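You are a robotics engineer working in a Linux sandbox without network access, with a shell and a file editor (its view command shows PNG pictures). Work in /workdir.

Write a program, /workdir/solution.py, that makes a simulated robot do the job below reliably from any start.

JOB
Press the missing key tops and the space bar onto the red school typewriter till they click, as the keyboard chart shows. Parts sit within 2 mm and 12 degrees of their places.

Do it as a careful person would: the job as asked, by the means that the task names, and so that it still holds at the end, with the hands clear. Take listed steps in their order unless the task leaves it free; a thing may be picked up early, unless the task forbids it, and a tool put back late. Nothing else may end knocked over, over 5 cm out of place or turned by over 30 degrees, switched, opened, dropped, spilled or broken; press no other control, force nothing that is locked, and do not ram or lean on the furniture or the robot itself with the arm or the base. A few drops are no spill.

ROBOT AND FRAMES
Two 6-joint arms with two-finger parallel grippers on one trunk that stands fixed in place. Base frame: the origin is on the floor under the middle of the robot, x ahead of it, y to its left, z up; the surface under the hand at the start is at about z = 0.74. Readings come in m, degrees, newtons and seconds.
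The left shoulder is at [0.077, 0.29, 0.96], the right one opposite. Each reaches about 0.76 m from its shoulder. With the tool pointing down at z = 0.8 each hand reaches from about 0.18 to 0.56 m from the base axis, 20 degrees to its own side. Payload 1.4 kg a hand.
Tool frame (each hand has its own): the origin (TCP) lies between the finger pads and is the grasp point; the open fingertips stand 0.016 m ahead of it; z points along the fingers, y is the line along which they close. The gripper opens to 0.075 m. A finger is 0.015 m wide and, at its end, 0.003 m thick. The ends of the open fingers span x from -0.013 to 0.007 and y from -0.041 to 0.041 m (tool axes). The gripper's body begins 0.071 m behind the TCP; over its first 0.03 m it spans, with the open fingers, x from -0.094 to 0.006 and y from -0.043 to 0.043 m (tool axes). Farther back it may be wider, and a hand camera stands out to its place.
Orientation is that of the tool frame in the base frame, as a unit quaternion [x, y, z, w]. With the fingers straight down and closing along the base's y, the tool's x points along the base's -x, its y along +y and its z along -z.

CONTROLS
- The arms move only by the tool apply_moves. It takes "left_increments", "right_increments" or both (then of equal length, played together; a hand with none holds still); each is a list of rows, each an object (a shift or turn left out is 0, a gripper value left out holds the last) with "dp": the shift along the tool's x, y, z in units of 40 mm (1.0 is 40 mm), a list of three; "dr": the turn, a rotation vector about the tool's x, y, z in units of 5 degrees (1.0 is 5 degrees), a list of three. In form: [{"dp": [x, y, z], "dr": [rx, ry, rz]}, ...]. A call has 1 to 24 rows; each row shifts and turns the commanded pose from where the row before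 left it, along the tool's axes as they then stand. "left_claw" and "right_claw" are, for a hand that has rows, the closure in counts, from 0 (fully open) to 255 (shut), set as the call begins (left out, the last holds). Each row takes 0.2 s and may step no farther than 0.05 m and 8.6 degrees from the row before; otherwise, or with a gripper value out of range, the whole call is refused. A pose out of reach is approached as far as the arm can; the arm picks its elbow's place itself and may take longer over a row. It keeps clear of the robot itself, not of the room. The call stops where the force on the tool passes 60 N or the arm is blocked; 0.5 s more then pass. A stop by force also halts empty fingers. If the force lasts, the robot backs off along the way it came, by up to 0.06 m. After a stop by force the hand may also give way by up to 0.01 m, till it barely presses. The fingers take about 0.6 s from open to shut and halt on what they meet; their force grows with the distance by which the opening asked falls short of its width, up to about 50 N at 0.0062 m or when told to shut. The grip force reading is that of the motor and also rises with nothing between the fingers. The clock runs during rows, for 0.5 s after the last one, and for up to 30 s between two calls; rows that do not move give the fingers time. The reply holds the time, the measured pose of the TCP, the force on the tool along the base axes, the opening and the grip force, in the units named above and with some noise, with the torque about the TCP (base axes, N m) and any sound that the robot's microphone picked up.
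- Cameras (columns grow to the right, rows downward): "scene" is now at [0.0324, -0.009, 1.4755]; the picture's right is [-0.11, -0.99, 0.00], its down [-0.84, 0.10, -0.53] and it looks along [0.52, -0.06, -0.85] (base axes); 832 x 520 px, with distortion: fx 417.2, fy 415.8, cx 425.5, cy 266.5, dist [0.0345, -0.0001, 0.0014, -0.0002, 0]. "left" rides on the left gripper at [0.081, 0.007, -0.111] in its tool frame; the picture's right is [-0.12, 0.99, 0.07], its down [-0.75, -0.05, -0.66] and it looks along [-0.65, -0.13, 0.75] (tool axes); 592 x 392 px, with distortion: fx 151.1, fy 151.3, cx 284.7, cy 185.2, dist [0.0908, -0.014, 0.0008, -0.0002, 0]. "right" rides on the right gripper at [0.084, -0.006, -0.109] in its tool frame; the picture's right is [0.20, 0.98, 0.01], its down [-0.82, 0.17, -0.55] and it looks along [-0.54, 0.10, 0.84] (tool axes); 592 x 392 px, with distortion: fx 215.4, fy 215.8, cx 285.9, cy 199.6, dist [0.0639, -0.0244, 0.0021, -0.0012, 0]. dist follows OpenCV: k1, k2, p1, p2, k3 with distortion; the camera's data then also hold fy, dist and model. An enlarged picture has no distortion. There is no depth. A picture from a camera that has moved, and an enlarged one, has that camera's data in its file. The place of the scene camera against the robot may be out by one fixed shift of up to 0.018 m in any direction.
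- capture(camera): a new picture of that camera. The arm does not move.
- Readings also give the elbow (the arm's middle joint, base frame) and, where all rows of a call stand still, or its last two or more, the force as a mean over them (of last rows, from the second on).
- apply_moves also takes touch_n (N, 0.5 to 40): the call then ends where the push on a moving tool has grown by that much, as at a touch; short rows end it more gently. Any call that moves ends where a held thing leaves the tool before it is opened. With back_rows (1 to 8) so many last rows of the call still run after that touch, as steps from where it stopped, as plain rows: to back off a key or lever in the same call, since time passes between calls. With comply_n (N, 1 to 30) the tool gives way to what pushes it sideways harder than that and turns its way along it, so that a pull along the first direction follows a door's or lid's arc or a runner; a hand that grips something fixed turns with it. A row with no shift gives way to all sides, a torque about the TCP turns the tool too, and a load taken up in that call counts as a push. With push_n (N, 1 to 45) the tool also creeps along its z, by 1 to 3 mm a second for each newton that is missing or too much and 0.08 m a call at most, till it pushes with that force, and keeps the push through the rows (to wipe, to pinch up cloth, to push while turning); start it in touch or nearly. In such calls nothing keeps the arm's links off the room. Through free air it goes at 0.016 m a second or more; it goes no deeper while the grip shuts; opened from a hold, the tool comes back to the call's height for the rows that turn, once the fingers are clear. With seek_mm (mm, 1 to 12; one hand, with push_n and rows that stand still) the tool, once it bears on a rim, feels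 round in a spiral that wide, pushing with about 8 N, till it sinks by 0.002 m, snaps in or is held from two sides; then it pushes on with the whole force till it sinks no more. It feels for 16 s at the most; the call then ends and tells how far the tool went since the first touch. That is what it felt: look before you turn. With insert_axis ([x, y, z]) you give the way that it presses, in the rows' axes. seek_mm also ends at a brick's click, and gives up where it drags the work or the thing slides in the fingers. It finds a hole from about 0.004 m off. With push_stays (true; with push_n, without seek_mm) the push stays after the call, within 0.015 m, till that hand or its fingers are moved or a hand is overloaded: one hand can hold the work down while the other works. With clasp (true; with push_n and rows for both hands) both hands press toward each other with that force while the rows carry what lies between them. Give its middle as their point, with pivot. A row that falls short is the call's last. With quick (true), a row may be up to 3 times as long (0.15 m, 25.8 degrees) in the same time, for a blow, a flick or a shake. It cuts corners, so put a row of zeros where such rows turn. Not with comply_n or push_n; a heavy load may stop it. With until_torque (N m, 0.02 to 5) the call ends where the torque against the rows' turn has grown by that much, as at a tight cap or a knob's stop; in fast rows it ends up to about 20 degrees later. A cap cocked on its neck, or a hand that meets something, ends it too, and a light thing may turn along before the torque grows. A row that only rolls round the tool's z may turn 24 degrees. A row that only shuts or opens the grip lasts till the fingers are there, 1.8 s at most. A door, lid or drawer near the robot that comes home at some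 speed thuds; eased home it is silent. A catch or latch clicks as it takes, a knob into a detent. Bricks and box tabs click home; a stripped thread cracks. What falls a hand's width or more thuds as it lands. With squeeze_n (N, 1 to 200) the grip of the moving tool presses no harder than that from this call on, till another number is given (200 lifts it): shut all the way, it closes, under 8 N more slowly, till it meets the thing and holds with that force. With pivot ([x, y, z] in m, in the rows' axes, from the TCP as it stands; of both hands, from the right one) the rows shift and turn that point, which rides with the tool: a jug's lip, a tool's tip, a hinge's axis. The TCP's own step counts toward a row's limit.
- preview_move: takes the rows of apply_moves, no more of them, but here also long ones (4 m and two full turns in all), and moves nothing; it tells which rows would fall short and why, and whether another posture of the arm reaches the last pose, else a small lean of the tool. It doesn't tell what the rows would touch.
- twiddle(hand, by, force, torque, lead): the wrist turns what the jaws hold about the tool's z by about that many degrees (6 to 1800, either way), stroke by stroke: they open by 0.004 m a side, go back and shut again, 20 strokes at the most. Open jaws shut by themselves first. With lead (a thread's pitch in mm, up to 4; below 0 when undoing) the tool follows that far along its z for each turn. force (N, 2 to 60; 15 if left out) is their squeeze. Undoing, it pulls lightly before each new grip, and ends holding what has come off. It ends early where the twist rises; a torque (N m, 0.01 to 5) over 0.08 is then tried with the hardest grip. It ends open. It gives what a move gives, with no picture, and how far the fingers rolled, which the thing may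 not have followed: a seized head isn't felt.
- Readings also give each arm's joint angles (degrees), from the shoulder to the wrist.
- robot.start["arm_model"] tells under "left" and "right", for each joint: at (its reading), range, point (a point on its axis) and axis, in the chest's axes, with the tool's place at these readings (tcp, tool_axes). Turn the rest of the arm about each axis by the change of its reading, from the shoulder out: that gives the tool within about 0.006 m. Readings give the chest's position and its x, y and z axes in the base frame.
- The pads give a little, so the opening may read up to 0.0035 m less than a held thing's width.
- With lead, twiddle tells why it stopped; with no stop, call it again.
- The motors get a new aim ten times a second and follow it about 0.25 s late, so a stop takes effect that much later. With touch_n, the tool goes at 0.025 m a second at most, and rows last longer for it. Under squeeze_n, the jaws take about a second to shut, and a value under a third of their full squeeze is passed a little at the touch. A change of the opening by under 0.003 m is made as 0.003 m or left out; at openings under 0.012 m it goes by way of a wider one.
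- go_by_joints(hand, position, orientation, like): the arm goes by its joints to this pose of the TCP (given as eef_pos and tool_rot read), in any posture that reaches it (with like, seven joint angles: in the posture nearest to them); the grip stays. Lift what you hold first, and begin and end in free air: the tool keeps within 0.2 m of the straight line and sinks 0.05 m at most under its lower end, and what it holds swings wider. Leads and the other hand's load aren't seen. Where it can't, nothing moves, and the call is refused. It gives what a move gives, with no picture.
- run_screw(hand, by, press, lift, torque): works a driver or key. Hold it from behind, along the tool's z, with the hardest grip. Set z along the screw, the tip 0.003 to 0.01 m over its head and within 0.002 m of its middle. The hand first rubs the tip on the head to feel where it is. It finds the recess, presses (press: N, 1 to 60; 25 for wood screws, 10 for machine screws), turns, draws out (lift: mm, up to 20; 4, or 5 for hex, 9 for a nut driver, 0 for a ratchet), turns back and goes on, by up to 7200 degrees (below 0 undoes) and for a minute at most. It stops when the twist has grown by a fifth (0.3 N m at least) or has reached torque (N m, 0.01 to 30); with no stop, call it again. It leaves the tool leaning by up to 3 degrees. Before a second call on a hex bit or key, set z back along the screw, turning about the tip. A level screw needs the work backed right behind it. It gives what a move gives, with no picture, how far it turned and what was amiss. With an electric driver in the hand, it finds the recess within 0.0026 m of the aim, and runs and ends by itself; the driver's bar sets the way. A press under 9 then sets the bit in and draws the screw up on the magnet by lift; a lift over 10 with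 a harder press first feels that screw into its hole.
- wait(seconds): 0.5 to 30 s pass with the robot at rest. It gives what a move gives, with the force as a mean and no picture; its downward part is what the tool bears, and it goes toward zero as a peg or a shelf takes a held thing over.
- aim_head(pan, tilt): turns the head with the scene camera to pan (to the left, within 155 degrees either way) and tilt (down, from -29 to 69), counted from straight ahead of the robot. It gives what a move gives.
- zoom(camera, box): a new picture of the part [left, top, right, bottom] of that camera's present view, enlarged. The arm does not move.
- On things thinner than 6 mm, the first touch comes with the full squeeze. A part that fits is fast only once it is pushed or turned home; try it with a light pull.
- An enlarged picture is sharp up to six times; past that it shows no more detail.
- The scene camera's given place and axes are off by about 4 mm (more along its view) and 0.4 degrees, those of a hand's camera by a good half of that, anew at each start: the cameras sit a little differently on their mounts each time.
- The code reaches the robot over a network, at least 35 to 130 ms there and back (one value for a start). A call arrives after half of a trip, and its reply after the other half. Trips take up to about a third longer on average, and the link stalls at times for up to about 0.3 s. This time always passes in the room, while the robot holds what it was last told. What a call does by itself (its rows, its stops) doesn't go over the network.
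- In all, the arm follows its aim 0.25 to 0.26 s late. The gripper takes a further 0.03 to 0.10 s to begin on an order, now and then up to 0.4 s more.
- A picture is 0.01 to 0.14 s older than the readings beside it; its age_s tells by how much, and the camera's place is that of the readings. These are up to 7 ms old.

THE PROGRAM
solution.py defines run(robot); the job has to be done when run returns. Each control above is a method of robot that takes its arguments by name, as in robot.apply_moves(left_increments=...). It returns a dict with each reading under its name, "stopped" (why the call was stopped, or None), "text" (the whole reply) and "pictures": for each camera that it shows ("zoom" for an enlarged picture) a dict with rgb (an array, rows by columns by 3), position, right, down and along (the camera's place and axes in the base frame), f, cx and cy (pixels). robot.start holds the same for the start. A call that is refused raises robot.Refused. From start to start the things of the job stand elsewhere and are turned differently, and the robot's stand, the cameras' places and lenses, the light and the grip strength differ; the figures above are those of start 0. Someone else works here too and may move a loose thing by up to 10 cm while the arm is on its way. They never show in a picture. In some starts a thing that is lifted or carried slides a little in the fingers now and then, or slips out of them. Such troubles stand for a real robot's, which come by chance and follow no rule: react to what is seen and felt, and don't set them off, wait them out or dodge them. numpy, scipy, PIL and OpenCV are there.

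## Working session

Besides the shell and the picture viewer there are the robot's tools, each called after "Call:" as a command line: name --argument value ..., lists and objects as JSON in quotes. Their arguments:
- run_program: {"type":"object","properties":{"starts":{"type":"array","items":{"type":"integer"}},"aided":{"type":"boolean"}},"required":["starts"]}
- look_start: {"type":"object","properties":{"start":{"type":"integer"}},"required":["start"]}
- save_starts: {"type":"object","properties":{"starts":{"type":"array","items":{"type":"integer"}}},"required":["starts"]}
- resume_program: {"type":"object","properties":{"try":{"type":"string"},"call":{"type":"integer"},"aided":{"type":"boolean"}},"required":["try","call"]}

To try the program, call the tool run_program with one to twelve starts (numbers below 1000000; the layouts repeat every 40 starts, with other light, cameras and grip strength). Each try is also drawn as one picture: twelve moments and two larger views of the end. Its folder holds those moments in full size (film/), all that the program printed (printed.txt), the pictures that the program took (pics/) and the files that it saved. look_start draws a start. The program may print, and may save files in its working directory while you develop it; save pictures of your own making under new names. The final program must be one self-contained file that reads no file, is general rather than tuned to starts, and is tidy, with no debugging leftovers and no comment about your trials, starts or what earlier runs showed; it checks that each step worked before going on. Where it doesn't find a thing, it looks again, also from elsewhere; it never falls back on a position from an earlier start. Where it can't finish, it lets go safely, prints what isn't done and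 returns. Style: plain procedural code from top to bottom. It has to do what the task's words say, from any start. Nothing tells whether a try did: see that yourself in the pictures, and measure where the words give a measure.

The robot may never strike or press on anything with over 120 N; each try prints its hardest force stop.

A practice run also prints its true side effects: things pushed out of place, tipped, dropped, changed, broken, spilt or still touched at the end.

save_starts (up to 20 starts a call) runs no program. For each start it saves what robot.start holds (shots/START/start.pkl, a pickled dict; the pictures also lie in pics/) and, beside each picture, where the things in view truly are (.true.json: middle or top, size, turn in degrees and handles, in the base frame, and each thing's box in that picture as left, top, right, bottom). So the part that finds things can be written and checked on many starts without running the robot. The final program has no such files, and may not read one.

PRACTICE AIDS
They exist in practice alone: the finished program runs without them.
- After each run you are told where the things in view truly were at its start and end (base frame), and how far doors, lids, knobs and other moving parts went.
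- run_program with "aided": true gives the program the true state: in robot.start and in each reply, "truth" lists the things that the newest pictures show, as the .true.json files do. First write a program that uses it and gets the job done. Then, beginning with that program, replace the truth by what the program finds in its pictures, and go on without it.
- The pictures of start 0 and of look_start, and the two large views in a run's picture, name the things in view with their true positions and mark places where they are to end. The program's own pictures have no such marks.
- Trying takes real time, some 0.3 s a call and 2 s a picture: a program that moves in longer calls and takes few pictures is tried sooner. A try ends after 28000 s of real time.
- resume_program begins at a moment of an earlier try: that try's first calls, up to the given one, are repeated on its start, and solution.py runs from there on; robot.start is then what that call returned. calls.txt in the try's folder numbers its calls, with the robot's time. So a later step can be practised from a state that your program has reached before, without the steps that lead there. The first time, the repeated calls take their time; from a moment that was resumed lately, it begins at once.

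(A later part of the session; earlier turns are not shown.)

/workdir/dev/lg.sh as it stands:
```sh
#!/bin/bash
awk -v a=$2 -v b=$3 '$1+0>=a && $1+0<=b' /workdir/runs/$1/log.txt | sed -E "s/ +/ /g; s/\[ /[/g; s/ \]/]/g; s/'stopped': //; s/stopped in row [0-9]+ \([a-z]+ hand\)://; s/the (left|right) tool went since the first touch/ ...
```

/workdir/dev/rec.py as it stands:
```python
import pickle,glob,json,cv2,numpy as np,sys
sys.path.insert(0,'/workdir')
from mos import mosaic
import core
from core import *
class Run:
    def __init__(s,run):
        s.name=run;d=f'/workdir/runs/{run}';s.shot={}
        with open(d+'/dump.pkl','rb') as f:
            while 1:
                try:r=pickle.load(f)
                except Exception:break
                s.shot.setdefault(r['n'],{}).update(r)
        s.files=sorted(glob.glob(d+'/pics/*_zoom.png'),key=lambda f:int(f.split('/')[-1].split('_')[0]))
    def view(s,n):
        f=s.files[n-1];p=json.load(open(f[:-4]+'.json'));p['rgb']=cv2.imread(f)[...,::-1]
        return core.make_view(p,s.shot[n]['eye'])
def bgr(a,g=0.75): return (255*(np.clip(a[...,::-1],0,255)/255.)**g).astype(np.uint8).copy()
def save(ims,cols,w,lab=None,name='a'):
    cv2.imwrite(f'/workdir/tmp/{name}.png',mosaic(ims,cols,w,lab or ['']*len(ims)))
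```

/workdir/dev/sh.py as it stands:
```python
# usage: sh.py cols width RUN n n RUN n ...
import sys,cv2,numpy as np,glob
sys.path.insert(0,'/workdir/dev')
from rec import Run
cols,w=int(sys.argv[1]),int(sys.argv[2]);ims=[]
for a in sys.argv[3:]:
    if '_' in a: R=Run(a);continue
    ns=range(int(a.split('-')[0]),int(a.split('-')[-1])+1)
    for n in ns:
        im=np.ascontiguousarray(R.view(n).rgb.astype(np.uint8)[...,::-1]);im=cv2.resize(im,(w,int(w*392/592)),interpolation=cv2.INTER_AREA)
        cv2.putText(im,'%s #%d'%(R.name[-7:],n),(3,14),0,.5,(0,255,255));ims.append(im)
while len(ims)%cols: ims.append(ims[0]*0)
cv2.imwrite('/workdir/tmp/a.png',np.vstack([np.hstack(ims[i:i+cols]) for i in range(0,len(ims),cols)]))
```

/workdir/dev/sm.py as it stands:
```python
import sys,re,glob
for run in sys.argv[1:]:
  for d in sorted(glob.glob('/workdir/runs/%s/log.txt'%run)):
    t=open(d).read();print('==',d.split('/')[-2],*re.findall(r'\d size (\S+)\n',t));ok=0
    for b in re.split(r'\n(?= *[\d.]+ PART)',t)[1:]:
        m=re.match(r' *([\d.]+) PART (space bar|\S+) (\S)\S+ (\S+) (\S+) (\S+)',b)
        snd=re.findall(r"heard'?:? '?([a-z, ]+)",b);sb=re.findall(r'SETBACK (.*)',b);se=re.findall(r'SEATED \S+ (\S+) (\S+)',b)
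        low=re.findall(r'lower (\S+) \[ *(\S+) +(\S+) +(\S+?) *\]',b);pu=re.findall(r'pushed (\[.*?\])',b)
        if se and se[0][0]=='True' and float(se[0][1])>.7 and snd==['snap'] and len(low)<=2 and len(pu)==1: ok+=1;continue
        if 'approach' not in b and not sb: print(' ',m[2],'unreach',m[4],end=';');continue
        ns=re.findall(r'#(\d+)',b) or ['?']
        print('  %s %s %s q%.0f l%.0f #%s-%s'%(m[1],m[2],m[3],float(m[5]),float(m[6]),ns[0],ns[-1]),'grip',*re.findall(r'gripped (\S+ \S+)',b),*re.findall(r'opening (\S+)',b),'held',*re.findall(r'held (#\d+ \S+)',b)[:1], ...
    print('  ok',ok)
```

Call:
run_program --starts '[1007,2008,3009,4010,5012,6015,7018,8020,9022,10034,11014,12029]' --aided true

```text
start 1007: the program crashed; ended at 28 s after 30 calls; force stops 0; side effects: none; picture: runs/019_start1007/film.png
truly, at the start (base frame, m): red school typewriter middle [0.483, 0.03, 0.809], turned -105.0 degrees; space bar middle [0.437, -0.269, 0.756], turned -94.0 degrees; letter a key top middle [0.315, -0.262, 0.756], turned -94.0 degrees; letter s key top middle [0.422, 0.334, 0.756], turned -95.0 degrees; letter d key top middle [0.336, 0.295, 0.756], turned -95.0 degrees; letter f key top middle [0.353, -0.311, 0.756], turned -94.0 degrees; letter g key top middle [0.373, 0.245, 0.756], turned -95.0 degrees; letter h key top middle [0.312, -0.308, 0.756], turned -94.0 degrees; letter j key top middle [0.356, -0.264, 0.756], turned -94.0 degrees; letter k key top middle [0.413, 0.242, 0.756], turned -95.0 degrees; letter l key top middle [0.381, 0.338, 0.756], turned -95.0 degrees; letter z key top middle [0.332, 0.249, 0.756], turned -95.0 degrees; letter x key top middle [0.397, -0.267, 0.756], turned -94.0 degrees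; letter c key top middle [0.359, -0.218, 0.756], turned -94.0 degrees; letter v key top middle [0.34, 0.342, 0.756], turned -95.0 degrees; letter b key top middle [0.4, -0.22, 0.756], turned -94.0 degrees
truly, at the end (base frame, m): red school typewriter middle [0.483, 0.03, 0.809], turned -105.0 degrees; space bar middle [0.437, -0.269, 0.756], turned -94.0 degrees; letter a key top middle [0.315, -0.262, 0.756], turned -94.0 degrees; letter s key top middle [0.422, 0.334, 0.756], turned -95.0 degrees; letter d key top middle [0.336, 0.295, 0.756], turned -95.0 degrees; letter f key top middle [0.353, -0.311, 0.756], turned -94.0 degrees; letter g key top middle [0.373, 0.245, 0.756], turned -95.0 degrees; letter h key top middle [0.312, -0.308, 0.756], turned -94.0 degrees; letter j key top middle [0.356, -0.264, 0.756], turned -94.0 degrees; letter k key top middle [0.413, 0.242, 0.756], turned -95.0 degrees; letter l key top middle [0.381, 0.338, 0.756], turned -95.0 degrees; letter z key top middle [0.332, 0.249, 0.756], turned -95.0 degrees; letter x key top middle [0.397, -0.267, 0.756], turned -94.0 degrees; letter c key top middle [0.359, -0.218, 0.756], turned -94.0 degrees; letter v key top middle [0.34, 0.342, 0.756], turned -95.0 degrees; letter b key top middle [0.4, -0.22, 0.756], turned -94.0 degrees
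Traceback (most recent call last):
  File "solution.py", line 973, in run
    calibrate_both(job)
    ~~~~~~~~~~~~~~^^^^^
  File "solution.py", line 735, in calibrate_both
    ratio = np.mean([calibrate(job, hand) for hand in HANDS])
                     ~~~~~~~~~^^^^^^^^^^^
  File "solution.py", line 706, in calibrate
    sights.append((approach(job, hand, rack, shift(*lane), tips, height, width=0), frame_of(job, rack, hand)))
                   ~~~~~~~~^^^^^^^^^^^^^^^^^^^^^^^^^^^^^^^^^^^^^^^^^^^^^^^^^^^^^^
  File "solution.py", line 820, in approach
    raise Setback("lost from sight")
<run_path>.Setback: lost from sight

start 2008: the program crashed; ended at 32 s after 39 calls; force stops 0; side effects: none; picture: runs/019_start2008/film.png
truly, at the start (base frame, m): red school typewriter middle [0.666, -0.088, 0.821], turned -105.0 degrees; space bar middle [0.566, -0.379, 0.769], turned -100.0 degrees; letter a key top middle [0.448, -0.358, 0.769], turned -100.0 degrees; letter s key top middle [0.603, 0.231, 0.769], turned -102.0 degrees; letter d key top middle [0.515, 0.203, 0.769], turned -102.0 degrees; letter f key top middle [0.479, -0.41, 0.769], turned -100.0 degrees; letter g key top middle [0.545, 0.15, 0.769], turned -102.0 degrees; letter h key top middle [0.44, -0.402, 0.769], turned -100.0 degrees; letter j key top middle [0.488, -0.365, 0.769], turned -100.0 degrees; letter k key top middle [0.584, 0.142, 0.769], turned -102.0 degrees; letter l key top middle [0.564, 0.239, 0.769], turned -102.0 degrees; letter z key top middle [0.506, 0.158, 0.769], turned -102.0 degrees; letter x key top middle [0.527, -0.372, 0.769], turned -100.0 degrees; letter c key top middle [0.496, -0.32, 0.769], turned -100.0 degrees; letter v key top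 middle [0.524, 0.247, 0.769], turned -102.0 degrees; letter b key top middle [0.535, -0.327, 0.769], turned -100.0 degrees
truly, at the end (base frame, m): red school typewriter middle [0.666, -0.088, 0.821], turned -105.0 degrees; space bar middle [0.566, -0.379, 0.769], turned -100.0 degrees; letter a key top middle [0.448, -0.358, 0.769], turned -100.0 degrees; letter s key top middle [0.603, 0.231, 0.769], turned -102.0 degrees; letter d key top middle [0.515, 0.203, 0.769], turned -102.0 degrees; letter f key top middle [0.479, -0.41, 0.769], turned -100.0 degrees; letter g key top middle [0.545, 0.15, 0.769], turned -102.0 degrees; letter h key top middle [0.44, -0.402, 0.769], turned -100.0 degrees; letter j key top middle [0.488, -0.365, 0.769], turned -100.0 degrees; letter k key top middle [0.584, 0.142, 0.769], turned -102.0 degrees; letter l key top middle [0.564, 0.239, 0.769], turned -102.0 degrees; letter z key top middle [0.506, 0.158, 0.769], turned -102.0 degrees; letter x key top middle [0.527, -0.372, 0.769], turned -100.0 degrees; letter c key top middle [0.496, -0.32, 0.769], turned -100.0 degrees; letter v key top middle [0.524, 0.247, 0.769], turned -102.0 degrees; letter b key top middle [0.535, -0.327, 0.769], turned -100.0 degrees
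Traceback (most recent call last):
  File "solution.py", line 973, in run
    calibrate_both(job)
    ~~~~~~~~~~~~~~^^^^^
  File "solution.py", line 735, in calibrate_both
    ratio = np.mean([calibrate(job, hand) for hand in HANDS])
                     ~~~~~~~~~^^^^^^^^^^^
  File "solution.py", line 706, in calibrate
    sights.append((approach(job, hand, rack, shift(*lane), tips, height, width=0), frame_of(job, rack, hand)))
                   ~~~~~~~~^^^^^^^^^^^^^^^^^^^^^^^^^^^^^^^^^^^^^^^^^^^^^^^^^^^^^^
  File "solution.py", line 820, in approach
    raise Setback("lost from sight")
<run_path>.Setback: lost from sight

start 3009: the program crashed; ended at 30 s after 31 calls; force stops 0; side effects: none; picture: runs/019_start3009/film.png
truly, at the start (base frame, m): red school typewriter middle [0.564, -0.089, 0.811], turned -94.0 degrees; space bar middle [0.503, -0.36, 0.757], turned 102.0 degrees; letter a key top middle [0.381, -0.386, 0.756], turned -78.0 degrees; letter s key top middle [0.479, 0.247, 0.756], turned -79.0 degrees; letter d key top middle [0.407, 0.184, 0.756], turned -79.0 degrees; letter f key top middle [0.432, -0.424, 0.756], turned -78.0 degrees; letter g key top middle [0.457, 0.146, 0.756], turned -79.0 degrees; letter h key top middle [0.391, -0.433, 0.756], turned -78.0 degrees; letter j key top middle [0.422, -0.378, 0.756], turned -78.0 degrees; letter k key top middle [0.497, 0.154, 0.756], turned -79.0 degrees; letter l key top middle [0.438, 0.239, 0.756], turned -79.0 degrees; letter z key top middle [0.416, 0.137, 0.756], turned -79.0 degrees; letter x key top middle [0.463, -0.369, 0.756], turned -78.0 degrees; letter c key top middle [0.412, -0.331, 0.756], turned -78.0 degrees; letter v key top middle [0.397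, 0.231, 0.756], turned -79.0 degrees; letter b key top middle [0.453, -0.323, 0.756], turned -78.0 degrees
truly, at the end (base frame, m): red school typewriter middle [0.564, -0.089, 0.811], turned -94.0 degrees; space bar middle [0.503, -0.36, 0.757], turned 102.0 degrees; letter a key top middle [0.381, -0.386, 0.756], turned -78.0 degrees; letter s key top middle [0.479, 0.247, 0.756], turned -79.0 degrees; letter d key top middle [0.407, 0.184, 0.756], turned -79.0 degrees; letter f key top middle [0.432, -0.424, 0.756], turned -78.0 degrees; letter g key top middle [0.457, 0.146, 0.756], turned -79.0 degrees; letter h key top middle [0.391, -0.433, 0.756], turned -78.0 degrees; letter j key top middle [0.422, -0.378, 0.756], turned -78.0 degrees; letter k key top middle [0.497, 0.154, 0.756], turned -79.0 degrees; letter l key top middle [0.438, 0.239, 0.756], turned -79.0 degrees; letter z key top middle [0.416, 0.137, 0.756], turned -79.0 degrees; letter x key top middle [0.463, -0.369, 0.756], turned -78.0 degrees; letter c key top middle [0.412, -0.331, 0.756], turned -78.0 degrees; letter v key top middle [0.397, 0.231, 0.756], turned -79.0 degrees; letter b key top middle [0.453, -0.323, 0.756], turned -78.0 degrees
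Traceback (most recent call last):
  File "solution.py", line 973, in run
    calibrate_both(job)
    ~~~~~~~~~~~~~~^^^^^
  File "solution.py", line 735, in calibrate_both
    ratio = np.mean([calibrate(job, hand) for hand in HANDS])
                     ~~~~~~~~~^^^^^^^^^^^
  File "solution.py", line 706, in calibrate
    sights.append((approach(job, hand, rack, shift(*lane), tips, height, width=0), frame_of(job, rack, hand)))
                   ~~~~~~~~^^^^^^^^^^^^^^^^^^^^^^^^^^^^^^^^^^^^^^^^^^^^^^^^^^^^^^
  File "solution.py", line 820, in approach
    raise Setback("lost from sight")
<run_path>.Setback: lost from sight

start 4010: the program crashed; ended at 25 s after 30 calls; force stops 0; side effects: none; picture: runs/019_start4010/film.png
truly, at the start (base frame, m): red school typewriter middle [0.606, 0.053, 0.821], turned -95.0 degrees; space bar middle [0.562, -0.209, 0.769], turned 106.0 degrees; letter a key top middle [0.448, -0.241, 0.769], turned -74.0 degrees; letter s key top middle [0.549, 0.439, 0.769], turned -96.0 degrees; letter d key top middle [0.465, 0.401, 0.769], turned -96.0 degrees; letter f key top middle [0.498, -0.274, 0.769], turned -74.0 degrees; letter g key top middle [0.5, 0.352, 0.769], turned -96.0 degrees; letter h key top middle [0.46, -0.285, 0.769], turned -74.0 degrees; letter j key top middle [0.486, -0.231, 0.769], turned -74.0 degrees; letter k key top middle [0.54, 0.348, 0.769], turned -96.0 degrees; letter l key top middle [0.509, 0.442, 0.769], turned -96.0 degrees; letter z key top middle [0.461, 0.356, 0.769], turned -96.0 degrees; letter x key top middle [0.524, -0.22, 0.769], turned -74.0 degrees; letter c key top middle [0.474, -0.187, 0.769], turned -74.0 degrees; letter v key top middle [0.47,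 0.446, 0.769], turned -96.0 degrees; letter b key top middle [0.512, -0.176, 0.769], turned -74.0 degrees
truly, at the end (base frame, m): red school typewriter middle [0.606, 0.053, 0.821], turned -95.0 degrees; space bar middle [0.562, -0.209, 0.769], turned 106.0 degrees; letter a key top middle [0.448, -0.241, 0.769], turned -74.0 degrees; letter s key top middle [0.549, 0.439, 0.769], turned -96.0 degrees; letter d key top middle [0.465, 0.401, 0.769], turned -96.0 degrees; letter f key top middle [0.498, -0.274, 0.769], turned -74.0 degrees; letter g key top middle [0.5, 0.352, 0.769], turned -96.0 degrees; letter h key top middle [0.46, -0.285, 0.769], turned -74.0 degrees; letter j key top middle [0.486, -0.231, 0.769], turned -74.0 degrees; letter k key top middle [0.54, 0.348, 0.769], turned -96.0 degrees; letter l key top middle [0.509, 0.442, 0.769], turned -96.0 degrees; letter z key top middle [0.461, 0.356, 0.769], turned -96.0 degrees; letter x key top middle [0.524, -0.22, 0.769], turned -74.0 degrees; letter c key top middle [0.474, -0.187, 0.769], turned -74.0 degrees; letter v key top middle [0.47, 0.446, 0.769], turned -96.0 degrees; letter b key top middle [0.512, -0.176, 0.769], turned -74.0 degrees
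Traceback (most recent call last):
  File "solution.py", line 973, in run
    calibrate_both(job)
    ~~~~~~~~~~~~~~^^^^^
  File "solution.py", line 735, in calibrate_both
    ratio = np.mean([calibrate(job, hand) for hand in HANDS])
                     ~~~~~~~~~^^^^^^^^^^^
  File "solution.py", line 706, in calibrate
    sights.append((approach(job, hand, rack, shift(*lane), tips, height, width=0), frame_of(job, rack, hand)))
                   ~~~~~~~~^^^^^^^^^^^^^^^^^^^^^^^^^^^^^^^^^^^^^^^^^^^^^^^^^^^^^^
  File "solution.py", line 820, in approach
    raise Setback("lost from sight")
<run_path>.Setback: lost from sight

start 5012: the program crashed; ended at 16 s after 18 calls; force stops 0; side effects: none; picture: runs/019_start5012/film.png
truly, at the start (base frame, m): red school typewriter middle [0.601, 0.027, 0.823], turned -82.0 degrees; space bar middle [0.573, -0.285, 0.769], turned 65.0 degrees; letter a key top middle [0.46, -0.233, 0.768], turned -115.0 degrees; letter s key top middle [0.527, 0.388, 0.768], turned -75.0 degrees; letter d key top middle [0.459, 0.321, 0.768], turned -75.0 degrees; letter f key top middle [0.478, -0.294, 0.768], turned -115.0 degrees; letter g key top middle [0.511, 0.286, 0.768], turned -75.0 degrees; letter h key top middle [0.441, -0.276, 0.768], turned -115.0 degrees; letter j key top middle [0.498, -0.251, 0.768], turned -115.0 degrees; letter k key top middle [0.551, 0.296, 0.768], turned -75.0 degrees; letter l key top middle [0.487, 0.377, 0.768], turned -75.0 degrees; letter z key top middle [0.471, 0.275, 0.768], turned -75.0 degrees; letter x key top middle [0.536, -0.268, 0.768], turned -115.0 degrees; letter c key top middle [0.518, -0.207, 0.768], turned -115.0 degrees; letter v key top middle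 [0.447, 0.367, 0.768], turned -75.0 degrees; letter b key top middle [0.555, -0.225, 0.768], turned -115.0 degrees
truly, at the end (base frame, m): red school typewriter middle [0.601, 0.027, 0.823], turned -82.0 degrees; space bar middle [0.573, -0.285, 0.769], turned 65.0 degrees; letter a key top middle [0.46, -0.233, 0.768], turned -115.0 degrees; letter s key top middle [0.527, 0.388, 0.768], turned -75.0 degrees; letter d key top middle [0.459, 0.321, 0.768], turned -75.0 degrees; letter f key top middle [0.478, -0.294, 0.768], turned -115.0 degrees; letter g key top middle [0.511, 0.286, 0.768], turned -75.0 degrees; letter h key top middle [0.441, -0.276, 0.768], turned -115.0 degrees; letter j key top middle [0.498, -0.251, 0.768], turned -115.0 degrees; letter k key top middle [0.551, 0.296, 0.768], turned -75.0 degrees; letter l key top middle [0.487, 0.377, 0.768], turned -75.0 degrees; letter z key top middle [0.471, 0.275, 0.768], turned -75.0 degrees; letter x key top middle [0.536, -0.268, 0.768], turned -115.0 degrees; letter c key top middle [0.518, -0.207, 0.768], turned -115.0 degrees; letter v key top middle [0.447, 0.367, 0.768], turned -75.0 degrees; letter b key top middle [0.555, -0.225, 0.768], turned -115.0 degrees
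Traceback (most recent call last):
  File "solution.py", line 973, in run
    calibrate_both(job)
    ~~~~~~~~~~~~~~^^^^^
  File "solution.py", line 735, in calibrate_both
    ratio = np.mean([calibrate(job, hand) for hand in HANDS])
                     ~~~~~~~~~^^^^^^^^^^^
  File "solution.py", line 706, in calibrate
    sights.append((approach(job, hand, rack, shift(*lane), tips, height, width=0), frame_of(job, rack, hand)))
                   ~~~~~~~~^^^^^^^^^^^^^^^^^^^^^^^^^^^^^^^^^^^^^^^^^^^^^^^^^^^^^^
  File "solution.py", line 817, in approach
    overlook(job, hand, thing)
    ~~~~~~~~^^^^^^^^^^^^^^^^^^
  File "solution.py", line 643, in overlook
    raise Setback("lost from sight")
<run_path>.Setback: lost from sight

start 6015: the program crashed; ended at 31 s after 31 calls; force stops 0; side effects: none; picture: runs/019_start6015/film.png
truly, at the start (base frame, m): red school typewriter middle [0.628, -0.007, 0.821], turned -103.0 degrees; space bar middle [0.558, -0.318, 0.768], turned 69.0 degrees; letter a key top middle [0.445, -0.275, 0.768], turned -111.0 degrees; letter s key top middle [0.554, 0.344, 0.768], turned -90.0 degrees; letter d key top middle [0.474, 0.297, 0.768], turned -90.0 degrees; letter f key top middle [0.466, -0.332, 0.768], turned -111.0 degrees; letter g key top middle [0.514, 0.251, 0.768], turned -90.0 degrees; letter h key top middle [0.429, -0.318, 0.768], turned -111.0 degrees; letter j key top middle [0.483, -0.289, 0.768], turned -111.0 degrees; letter k key top middle [0.555, 0.251, 0.768], turned -90.0 degrees; letter l key top middle [0.514, 0.343, 0.768], turned -90.0 degrees; letter z key top middle [0.474, 0.251, 0.768], turned -90.0 degrees; letter x key top middle [0.52, -0.303, 0.768], turned -111.0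 degrees; letter c key top middle [0.499, -0.246, 0.768], turned -111.0 degrees; letter v key top middle [0.473, 0.343, 0.768], turned -90.0 degrees; letter b key top middle [0.537, -0.26, 0.768], turned -111.0 degrees
truly, at the end (base frame, m): red school typewriter middle [0.628, -0.007, 0.821], turned -103.0 degrees; space bar middle [0.558, -0.318, 0.768], turned 69.0 degrees; letter a key top middle [0.445, -0.275, 0.768], turned -111.0 degrees; letter s key top middle [0.554, 0.344, 0.768], turned -90.0 degrees; letter d key top middle [0.474, 0.297, 0.768], turned -90.0 degrees; letter f key top middle [0.466, -0.332, 0.768], turned -111.0 degrees; letter g key top middle [0.514, 0.251, 0.768], turned -90.0 degrees; letter h key top middle [0.429, -0.318, 0.768], turned -111.0 degrees; letter j key top middle [0.483, -0.289, 0.768], turned -111.0 degrees; letter k key top middle [0.555, 0.251, 0.768], turned -90.0 degrees; letter l key top middle [0.514, 0.343, 0.768], turned -90.0 degrees; letter z key top middle [0.474, 0.251, 0.768], turned -90.0 degrees; letter x key top middle [0.52, -0.303, 0.768], turned -111.0 degrees; letter c key top middle [0.499, -0.246, 0.768], turned -111.0 degrees; letter v key top middle [0.473, 0.343, 0.768], turned -90.0 degrees; letter b key top middle [0.537, -0.26, 0.768], turned -111.0 degrees
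Traceback (most recent call last):
  File "solution.py", line 973, in run
    calibrate_both(job)
    ~~~~~~~~~~~~~~^^^^^
  File "solution.py", line 735, in calibrate_both
    ratio = np.mean([calibrate(job, hand) for hand in HANDS])
                     ~~~~~~~~~^^^^^^^^^^^
  File "solution.py", line 706, in calibrate
    sights.append((approach(job, hand, rack, shift(*lane), tips, height, width=0), frame_of(job, rack, hand)))
                   ~~~~~~~~^^^^^^^^^^^^^^^^^^^^^^^^^^^^^^^^^^^^^^^^^^^^^^^^^^^^^^
  File "solution.py", line 820, in approach
    raise Setback("lost from sight")
<run_path>.Setback: lost from sight

start 7018: the program crashed; ended at 14 s after 14 calls; force stops 0; side effects: none; picture: runs/019_start7018/film.png
truly, at the start (base frame, m): red school typewriter middle [0.559, -0.072, 0.816], turned -86.0 degrees; space bar middle [0.556, -0.366, 0.761], turned 88.0 degrees; letter a key top middle [0.431, -0.361, 0.761], turned -92.0 degrees; letter s key top middle [0.469, 0.241, 0.761], turned -82.0 degrees; letter d key top middle [0.392, 0.182, 0.761], turned -82.0 degrees; letter f key top middle [0.471, -0.411, 0.761], turned -92.0 degrees; letter g key top middle [0.44, 0.14, 0.761], turned -82.0 degrees; letter h key top middle [0.429, -0.409, 0.761], turned -92.0 degrees; letter j key top middle [0.473, -0.363, 0.761], turned -92.0 degrees; letter k key top middle [0.482, 0.146, 0.761], turned -82.0 degrees; letter l key top middle [0.427, 0.235, 0.761], turned -82.0 degrees; letter z key top middle [0.399, 0.135, 0.761], turned -82.0 degrees; letter x key top middle [0.515, -0.365, 0.761], turned -92.0 degrees; letter c key top middle [0.475, -0.315, 0.761], turned -92.0 degrees; letter v key top middle [0.386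, 0.23, 0.761], turned -82.0 degrees; letter b key top middle [0.516, -0.317, 0.761], turned -92.0 degrees
truly, at the end (base frame, m): red school typewriter middle [0.559, -0.072, 0.816], turned -86.0 degrees; space bar middle [0.556, -0.366, 0.761], turned 88.0 degrees; letter a key top middle [0.431, -0.361, 0.761], turned -92.0 degrees; letter s key top middle [0.469, 0.241, 0.761], turned -82.0 degrees; letter d key top middle [0.392, 0.182, 0.761], turned -82.0 degrees; letter f key top middle [0.471, -0.411, 0.761], turned -92.0 degrees; letter g key top middle [0.44, 0.14, 0.761], turned -82.0 degrees; letter h key top middle [0.429, -0.409, 0.761], turned -92.0 degrees; letter j key top middle [0.473, -0.363, 0.761], turned -92.0 degrees; letter k key top middle [0.482, 0.146, 0.761], turned -82.0 degrees; letter l key top middle [0.427, 0.235, 0.761], turned -82.0 degrees; letter z key top middle [0.399, 0.135, 0.761], turned -82.0 degrees; letter x key top middle [0.515, -0.365, 0.761], turned -92.0 degrees; letter c key top middle [0.475, -0.315, 0.761], turned -92.0 degrees; letter v key top middle [0.386, 0.23, 0.761], turned -82.0 degrees; letter b key top middle [0.516, -0.317, 0.761], turned -92.0 degrees
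Traceback (most recent call last):
  File "solution.py", line 973, in run
    calibrate_both(job)
    ~~~~~~~~~~~~~~^^^^^
  File "solution.py", line 735, in calibrate_both
    ratio = np.mean([calibrate(job, hand) for hand in HANDS])
                     ~~~~~~~~~^^^^^^^^^^^
  File "solution.py", line 701, in calibrate
    sights = [(overlook(job, hand, rack), frame_of(job, rack, hand))]
               ~~~~~~~~^^^^^^^^^^^^^^^^^
  File "solution.py", line 643, in overlook
    raise Setback("lost from sight")
<run_path>.Setback: lost from sight

start 8020: the program crashed; ended at 31 s after 39 calls; force stops 0; side effects: none; picture: runs/019_start8020/film.png
truly, at the start (base frame, m): red school typewriter middle [0.659, -0.094, 0.82], turned -95.0 degrees; space bar middle [0.58, -0.384, 0.766], turned 91.0 degrees; letter a key top middle [0.455, -0.385, 0.765], turned -89.0 degrees; letter s key top middle [0.599, 0.246, 0.765], turned -114.0 degrees; letter d key top middle [0.503, 0.236, 0.765], turned -114.0 degrees; letter f key top middle [0.497, -0.433, 0.765], turned -89.0 degrees; letter g key top middle [0.522, 0.175, 0.765], turned -114.0 degrees; letter h key top middle [0.455, -0.433, 0.765], turned -89.0 degrees; letter j key top middle [0.497, -0.385, 0.765], turned -89.0 degrees; letter k key top middle [0.561, 0.158, 0.765], turned -114.0 degrees; letter l key top middle [0.561, 0.263, 0.765], turned -114.0 degrees; letter z key top middle [0.484, 0.192, 0.765], turned -114.0 degrees; letter x key top middle [0.539, -0.384, 0.765], turned -89.0 degrees; letter c key top middle [0.496, -0.337, 0.765], turned -89.0 degrees; letter v key top middle [0.522, 0.279, 0.765], turned -114.0 degrees; letter b key top middle [0.538, -0.336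, 0.765], turned -89.0 degrees
truly, at the end (base frame, m): red school typewriter middle [0.659, -0.094, 0.82], turned -95.0 degrees; space bar middle [0.58, -0.384, 0.766], turned 91.0 degrees; letter a key top middle [0.455, -0.385, 0.765], turned -89.0 degrees; letter s key top middle [0.599, 0.246, 0.765], turned -114.0 degrees; letter d key top middle [0.503, 0.236, 0.765], turned -114.0 degrees; letter f key top middle [0.497, -0.433, 0.765], turned -89.0 degrees; letter g key top middle [0.522, 0.175, 0.765], turned -114.0 degrees; letter h key top middle [0.455, -0.433, 0.765], turned -89.0 degrees; letter j key top middle [0.497, -0.385, 0.765], turned -89.0 degrees; letter k key top middle [0.561, 0.158, 0.765], turned -114.0 degrees; letter l key top middle [0.561, 0.263, 0.765], turned -114.0 degrees; letter z key top middle [0.484, 0.192, 0.765], turned -114.0 degrees; letter x key top middle [0.539, -0.384, 0.765], turned -89.0 degrees; letter c key top middle [0.496, -0.337, 0.765], turned -89.0 degrees; letter v key top middle [0.522, 0.279, 0.765], turned -114.0 degrees; letter b key top middle [0.538, -0.336, 0.765], turned -89.0 degrees
Traceback (most recent call last):
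  File "solution.py", line 973, in run
    calibrate_both(job)
    ~~~~~~~~~~~~~~^^^^^
  File "solution.py", line 735, in calibrate_both
    ratio = np.mean([calibrate(job, hand) for hand in HANDS])
                     ~~~~~~~~~^^^^^^^^^^^
  File "solution.py", line 706, in calibrate
    sights.append((approach(job, hand, rack, shift(*lane), tips, height, width=0), frame_of(job, rack, hand)))
                   ~~~~~~~~^^^^^^^^^^^^^^^^^^^^^^^^^^^^^^^^^^^^^^^^^^^^^^^^^^^^^^
  File "solution.py", line 820, in approach
    raise Setback("lost from sight")
<run_path>.Setback: lost from sight

start 9022: the program crashed; ended at 29 s after 30 calls; force stops 0; side effects: none; picture: runs/019_start9022/film.png
truly, at the start (base frame, m): red school typewriter middle [0.529, 0.037, 0.81], turned -106.0 degrees; space bar middle [0.49, -0.232, 0.757], turned -90.0 degrees; letter a key top middle [0.369, -0.232, 0.757], turned -90.0 degrees; letter s key top middle [0.414, 0.382, 0.757], turned -77.0 degrees; letter d key top middle [0.346, 0.318, 0.757], turned -77.0 degrees; letter f key top middle [0.409, -0.278, 0.757], turned -90.0 degrees; letter g key top middle [0.396, 0.282, 0.757], turned -77.0 degrees; letter h key top middle [0.368, -0.278, 0.757], turned -90.0 degrees; letter j key top middle [0.409, -0.232, 0.757], turned -90.0 degrees; letter k key top middle [0.436, 0.291, 0.757], turned -77.0 degrees; letter l key top middle [0.375, 0.372, 0.757], turned -77.0 degrees; letter z key top middle [0.357, 0.273, 0.757], turned -77.0 degrees; letter x key top middle [0.45, -0.232, 0.757], turned -90.0 degrees; letter c key top middle [0.409, -0.186, 0.757], turned -90.0 degrees; letter v key top middle [0.335, 0.363, 0.757], turned -77.0 degrees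; letter b key top middle [0.45, -0.186, 0.757], turned -90.0 degrees
truly, at the end (base frame, m): red school typewriter middle [0.529, 0.037, 0.81], turned -106.0 degrees; space bar middle [0.49, -0.232, 0.757], turned -90.0 degrees; letter a key top middle [0.369, -0.232, 0.757], turned -90.0 degrees; letter s key top middle [0.414, 0.382, 0.757], turned -77.0 degrees; letter d key top middle [0.346, 0.318, 0.757], turned -77.0 degrees; letter f key top middle [0.409, -0.278, 0.757], turned -90.0 degrees; letter g key top middle [0.396, 0.282, 0.757], turned -77.0 degrees; letter h key top middle [0.368, -0.278, 0.757], turned -90.0 degrees; letter j key top middle [0.409, -0.232, 0.757], turned -90.0 degrees; letter k key top middle [0.436, 0.291, 0.757], turned -77.0 degrees; letter l key top middle [0.375, 0.372, 0.757], turned -77.0 degrees; letter z key top middle [0.357, 0.273, 0.757], turned -77.0 degrees; letter x key top middle [0.45, -0.232, 0.757], turned -90.0 degrees; letter c key top middle [0.409, -0.186, 0.757], turned -90.0 degrees; letter v key top middle [0.335, 0.363, 0.757], turned -77.0 degrees; letter b key top middle [0.45, -0.186, 0.757], turned -90.0 degrees
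Traceback (most recent call last):
  File "solution.py", line 973, in run
    calibrate_both(job)
    ~~~~~~~~~~~~~~^^^^^
  File "solution.py", line 735, in calibrate_both
    ratio = np.mean([calibrate(job, hand) for hand in HANDS])
                     ~~~~~~~~~^^^^^^^^^^^
  File "solution.py", line 706, in calibrate
    sights.append((approach(job, hand, rack, shift(*lane), tips, height, width=0), frame_of(job, rack, hand)))
                   ~~~~~~~~^^^^^^^^^^^^^^^^^^^^^^^^^^^^^^^^^^^^^^^^^^^^^^^^^^^^^^
  File "solution.py", line 820, in approach
    raise Setback("lost from sight")
<run_path>.Setback: lost from sight

start 10034: the program crashed; ended at 28 s after 30 calls; force stops 0; side effects: none; picture: runs/019_start10034/film.png
truly, at the start (base frame, m): red school typewriter middle [0.513, 0.058, 0.811], turned -26.0 degrees; space bar middle [0.523, -0.253, 0.756], turned 84.0 degrees; letter a key top middle [0.398, -0.238, 0.756], turned -96.0 degrees; letter s key top middle [0.502, 0.394, 0.756], turned -86.0 degrees; letter d key top middle [0.422, 0.34, 0.756], turned -86.0 degrees; letter f key top middle [0.434, -0.29, 0.756], turned -96.0 degrees; letter g key top middle [0.468, 0.296, 0.756], turned -86.0 degrees; letter h key top middle [0.393, -0.286, 0.756], turned -96.0 degrees; letter j key top middle [0.44, -0.243, 0.756], turned -96.0 degrees; letter l key top middle [0.461, 0.391, 0.756], turned -86.0 degrees; letter z key top middle [0.426, 0.292, 0.756], turned -86.0 degrees; letter x key top middle [0.481, -0.248, 0.756], turned -96.0 degrees; letter c key top middle [0.445, -0.196, 0.756], turned -96.0 degrees; letter v key top middle [0.419, 0.388, 0.756], turned -86.0 degrees; letter b key top middle [0.487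, -0.2, 0.756], turned -96.0 degrees; letter n key top middle [0.506, 0.346, 0.756], turned -86.0 degrees
truly, at the end (base frame, m): red school typewriter middle [0.513, 0.058, 0.811], turned -26.0 degrees; space bar middle [0.523, -0.253, 0.756], turned 84.0 degrees; letter a key top middle [0.398, -0.238, 0.756], turned -96.0 degrees; letter s key top middle [0.502, 0.394, 0.756], turned -86.0 degrees; letter d key top middle [0.422, 0.34, 0.756], turned -86.0 degrees; letter f key top middle [0.434, -0.29, 0.756], turned -96.0 degrees; letter g key top middle [0.468, 0.296, 0.756], turned -86.0 degrees; letter h key top middle [0.393, -0.286, 0.756], turned -96.0 degrees; letter j key top middle [0.44, -0.243, 0.756], turned -96.0 degrees; letter k key top middle [0.509, 0.299, 0.756], turned -86.0 degrees; letter l key top middle [0.461, 0.391, 0.756], turned -86.0 degrees; letter z key top middle [0.426, 0.292, 0.756], turned -86.0 degrees; letter x key top middle [0.481, -0.248, 0.756], turned -96.0 degrees; letter c key top middle [0.445, -0.196, 0.756], turned -96.0 degrees; letter v key top middle [0.419, 0.388, 0.756], turned -86.0 degrees; letter b key top middle [0.487, -0.2, 0.756], turned -96.0 degrees
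Traceback (most recent call last):
  File "solution.py", line 973, in run
    calibrate_both(job)
    ~~~~~~~~~~~~~~^^^^^
  File "solution.py", line 735, in calibrate_both
    ratio = np.mean([calibrate(job, hand) for hand in HANDS])
                     ~~~~~~~~~^^^^^^^^^^^
  File "solution.py", line 706, in calibrate
    sights.append((approach(job, hand, rack, shift(*lane), tips, height, width=0), frame_of(job, rack, hand)))
                   ~~~~~~~~^^^^^^^^^^^^^^^^^^^^^^^^^^^^^^^^^^^^^^^^^^^^^^^^^^^^^^
  File "solution.py", line 820, in approach
    raise Setback("lost from sight")
<run_path>.Setback: lost from sight

start 11014: the program crashed; ended at 28 s after 30 calls; force stops 0; side effects: none; picture: runs/019_start11014/film.png
truly, at the start (base frame, m): red school typewriter middle [0.458, 0.035, 0.818], turned -180.0 degrees; space bar middle [0.481, -0.205, 0.764], turned -90.0 degrees; letter a key top middle [0.358, -0.205, 0.764], turned -90.0 degrees; letter s key top middle [0.51, 0.39, 0.764], turned -101.0 degrees; letter d key top middle [0.42, 0.359, 0.764], turned -101.0 degrees; letter f key top middle [0.399, -0.252, 0.764], turned -90.0 degrees; letter g key top middle [0.452, 0.305, 0.764], turned -101.0 degrees; letter h key top middle [0.358, -0.252, 0.764], turned -90.0 degrees; letter j key top middle [0.399, -0.205, 0.764], turned -90.0 degrees; letter k key top middle [0.492, 0.297, 0.764], turned -101.0 degrees; letter l key top middle [0.47, 0.398, 0.764], turned -101.0 degrees; letter z key top middle [0.411, 0.313, 0.764], turned -101.0 degrees; letter x key top middle [0.44, -0.205, 0.764], turned -90.0 degrees; letter c key top middle [0.399, -0.158, 0.764], turned -90.0 degrees; letter v key top middle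 [0.43, 0.406, 0.764], turned -101.0 degrees; letter b key top middle [0.44, -0.158, 0.764], turned -90.0 degrees
truly, at the end (base frame, m): red school typewriter middle [0.458, 0.035, 0.818], turned -180.0 degrees; space bar middle [0.481, -0.205, 0.764], turned -90.0 degrees; letter a key top middle [0.358, -0.205, 0.764], turned -90.0 degrees; letter s key top middle [0.51, 0.39, 0.764], turned -101.0 degrees; letter d key top middle [0.42, 0.359, 0.764], turned -101.0 degrees; letter f key top middle [0.399, -0.252, 0.764], turned -90.0 degrees; letter g key top middle [0.452, 0.305, 0.764], turned -101.0 degrees; letter h key top middle [0.358, -0.252, 0.764], turned -90.0 degrees; letter j key top middle [0.399, -0.205, 0.764], turned -90.0 degrees; letter k key top middle [0.492, 0.297, 0.764], turned -101.0 degrees; letter l key top middle [0.47, 0.398, 0.764], turned -101.0 degrees; letter z key top middle [0.411, 0.313, 0.764], turned -101.0 degrees; letter x key top middle [0.44, -0.205, 0.764], turned -90.0 degrees; letter c key top middle [0.399, -0.158, 0.764], turned -90.0 degrees; letter v key top middle [0.43, 0.406, 0.764], turned -101.0 degrees; letter b key top middle [0.44, -0.158, 0.764], turned -90.0 degrees
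Traceback (most recent call last):
  File "solution.py", line 973, in run
    calibrate_both(job)
    ~~~~~~~~~~~~~~^^^^^
  File "solution.py", line 735, in calibrate_both
    ratio = np.mean([calibrate(job, hand) for hand in HANDS])
                     ~~~~~~~~~^^^^^^^^^^^
  File "solution.py", line 706, in calibrate
    sights.append((approach(job, hand, rack, shift(*lane), tips, height, width=0), frame_of(job, rack, hand)))
                   ~~~~~~~~^^^^^^^^^^^^^^^^^^^^^^^^^^^^^^^^^^^^^^^^^^^^^^^^^^^^^^
  File "solution.py", line 820, in approach
    raise Setback("lost from sight")
<run_path>.Setback: lost from sight

start 12029: the program crashed; ended at 33 s after 39 calls; force stops 0; side effects: none; picture: runs/019_start12029/film.png
truly, at the start (base frame, m): red school typewriter middle [0.654, -0.085, 0.802], turned -96.0 degrees; space bar middle [0.549, -0.341, 0.752], turned 105.0 degrees; letter a key top middle [0.436, -0.372, 0.751], turned -75.0 degrees; letter s key top middle [0.606, 0.192, 0.751], turned -104.0 degrees; letter d key top middle [0.519, 0.168, 0.751], turned -104.0 degrees; letter f key top middle [0.485, -0.405, 0.751], turned -75.0 degrees; letter g key top middle [0.546, 0.115, 0.751], turned -104.0 degrees; letter h key top middle [0.448, -0.415, 0.751], turned -75.0 degrees; letter j key top middle [0.473, -0.362, 0.751], turned -75.0 degrees; letter k key top middle [0.584, 0.105, 0.751], turned -104.0 degrees; letter l key top middle [0.568, 0.201, 0.751], turned -104.0 degrees; letter z key top middle [0.509, 0.124, 0.751], turned -104.0 degrees; letter c key top middle [0.462, -0.319, 0.751], turned -75.0 degrees; letter v key top middle [0.53, 0.211, 0.751], turned -104.0 degrees; letter b key top middle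 [0.499, -0.309, 0.751], turned -75.0 degrees; letter n key top middle [0.595, 0.149, 0.751], turned -104.0 degrees
truly, at the end (base frame, m): red school typewriter middle [0.654, -0.085, 0.802], turned -96.0 degrees; space bar middle [0.549, -0.341, 0.752], turned 105.0 degrees; letter a key top middle [0.436, -0.372, 0.751], turned -75.0 degrees; letter s key top middle [0.606, 0.192, 0.751], turned -104.0 degrees; letter d key top middle [0.519, 0.168, 0.751], turned -104.0 degrees; letter f key top middle [0.485, -0.405, 0.751], turned -75.0 degrees; letter g key top middle [0.546, 0.115, 0.751], turned -104.0 degrees; letter h key top middle [0.448, -0.415, 0.751], turned -75.0 degrees; letter j key top middle [0.473, -0.362, 0.751], turned -75.0 degrees; letter k key top middle [0.584, 0.105, 0.751], turned -104.0 degrees; letter l key top middle [0.568, 0.201, 0.751], turned -104.0 degrees; letter z key top middle [0.509, 0.124, 0.751], turned -104.0 degrees; letter x key top middle [0.511, -0.352, 0.751], turned -75.0 degrees; letter c key top middle [0.462, -0.319, 0.751], turned -75.0 degrees; letter v key top middle [0.53, 0.211, 0.751], turned -104.0 degrees; letter b key top middle [0.499, -0.309, 0.751], turned -75.0 degrees
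Traceback (most recent call last):
  File "solution.py", line 973, in run
    calibrate_both(job)
    ~~~~~~~~~~~~~~^^^^^
  File "solution.py", line 735, in calibrate_both
    ratio = np.mean([calibrate(job, hand) for hand in HANDS])
                     ~~~~~~~~~^^^^^^^^^^^
  File "solution.py", line 706, in calibrate
    sights.append((approach(job, hand, rack, shift(*lane), tips, height, width=0), frame_of(job, rack, hand)))
                   ~~~~~~~~^^^^^^^^^^^^^^^^^^^^^^^^^^^^^^^^^^^^^^^^^^^^^^^^^^^^^^
  File "solution.py", line 820, in approach
    raise Setback("lost from sight")
<run_path>.Setback: lost from sight
```

```bash
cd /workdir; python3 dev/sm.py '019_*'
```

```text
== 019_start10034
  ok 0
== 019_start1007
  ok 0
== 019_start11014
  ok 0
== 019_start12029
  ok 0
== 019_start2008
  ok 0
== 019_start3009
  ok 0
== 019_start4010
  ok 0
== 019_start5012
  ok 0
== 019_start6015
  ok 0
== 019_start7018
  ok 0
== 019_start8020
  ok 0
== 019_start9022
  ok 0
```

```bash
cd /workdir; dev/lg.sh 019_start1007 9 21 130; dev/lg.sh 019_start7018 9 21 130; python3 dev/sh.py 4 400 019_start1007 7 8 019_start7018 7 8
```

```text
 10.2 spot #6 spot_rack 0.87
 10.2 found #7 (7, 7, 62, 63, 0.17) [352.52 -267.44 767.6] -91.71
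 14.6 overlook left #8 (7, 7, 63, 63, 0.13) [-4.6, -0.0, 2.1]
 14.6 bar 0
 16.2 LOST #9 (0, 0, 38, 38, 3.44) None
 17.9 overlook left #10 (7, 7, 63, 63, 0.13) [0.1, 0.5, 0.1]
 19.6 LOST #11 (0, 0, 38, 38, 3.47) None
 13.9 LOST #7 (0, 0, 33, 33, 21.55) None
 13.9 spot #8 spot_rack 0.51
```

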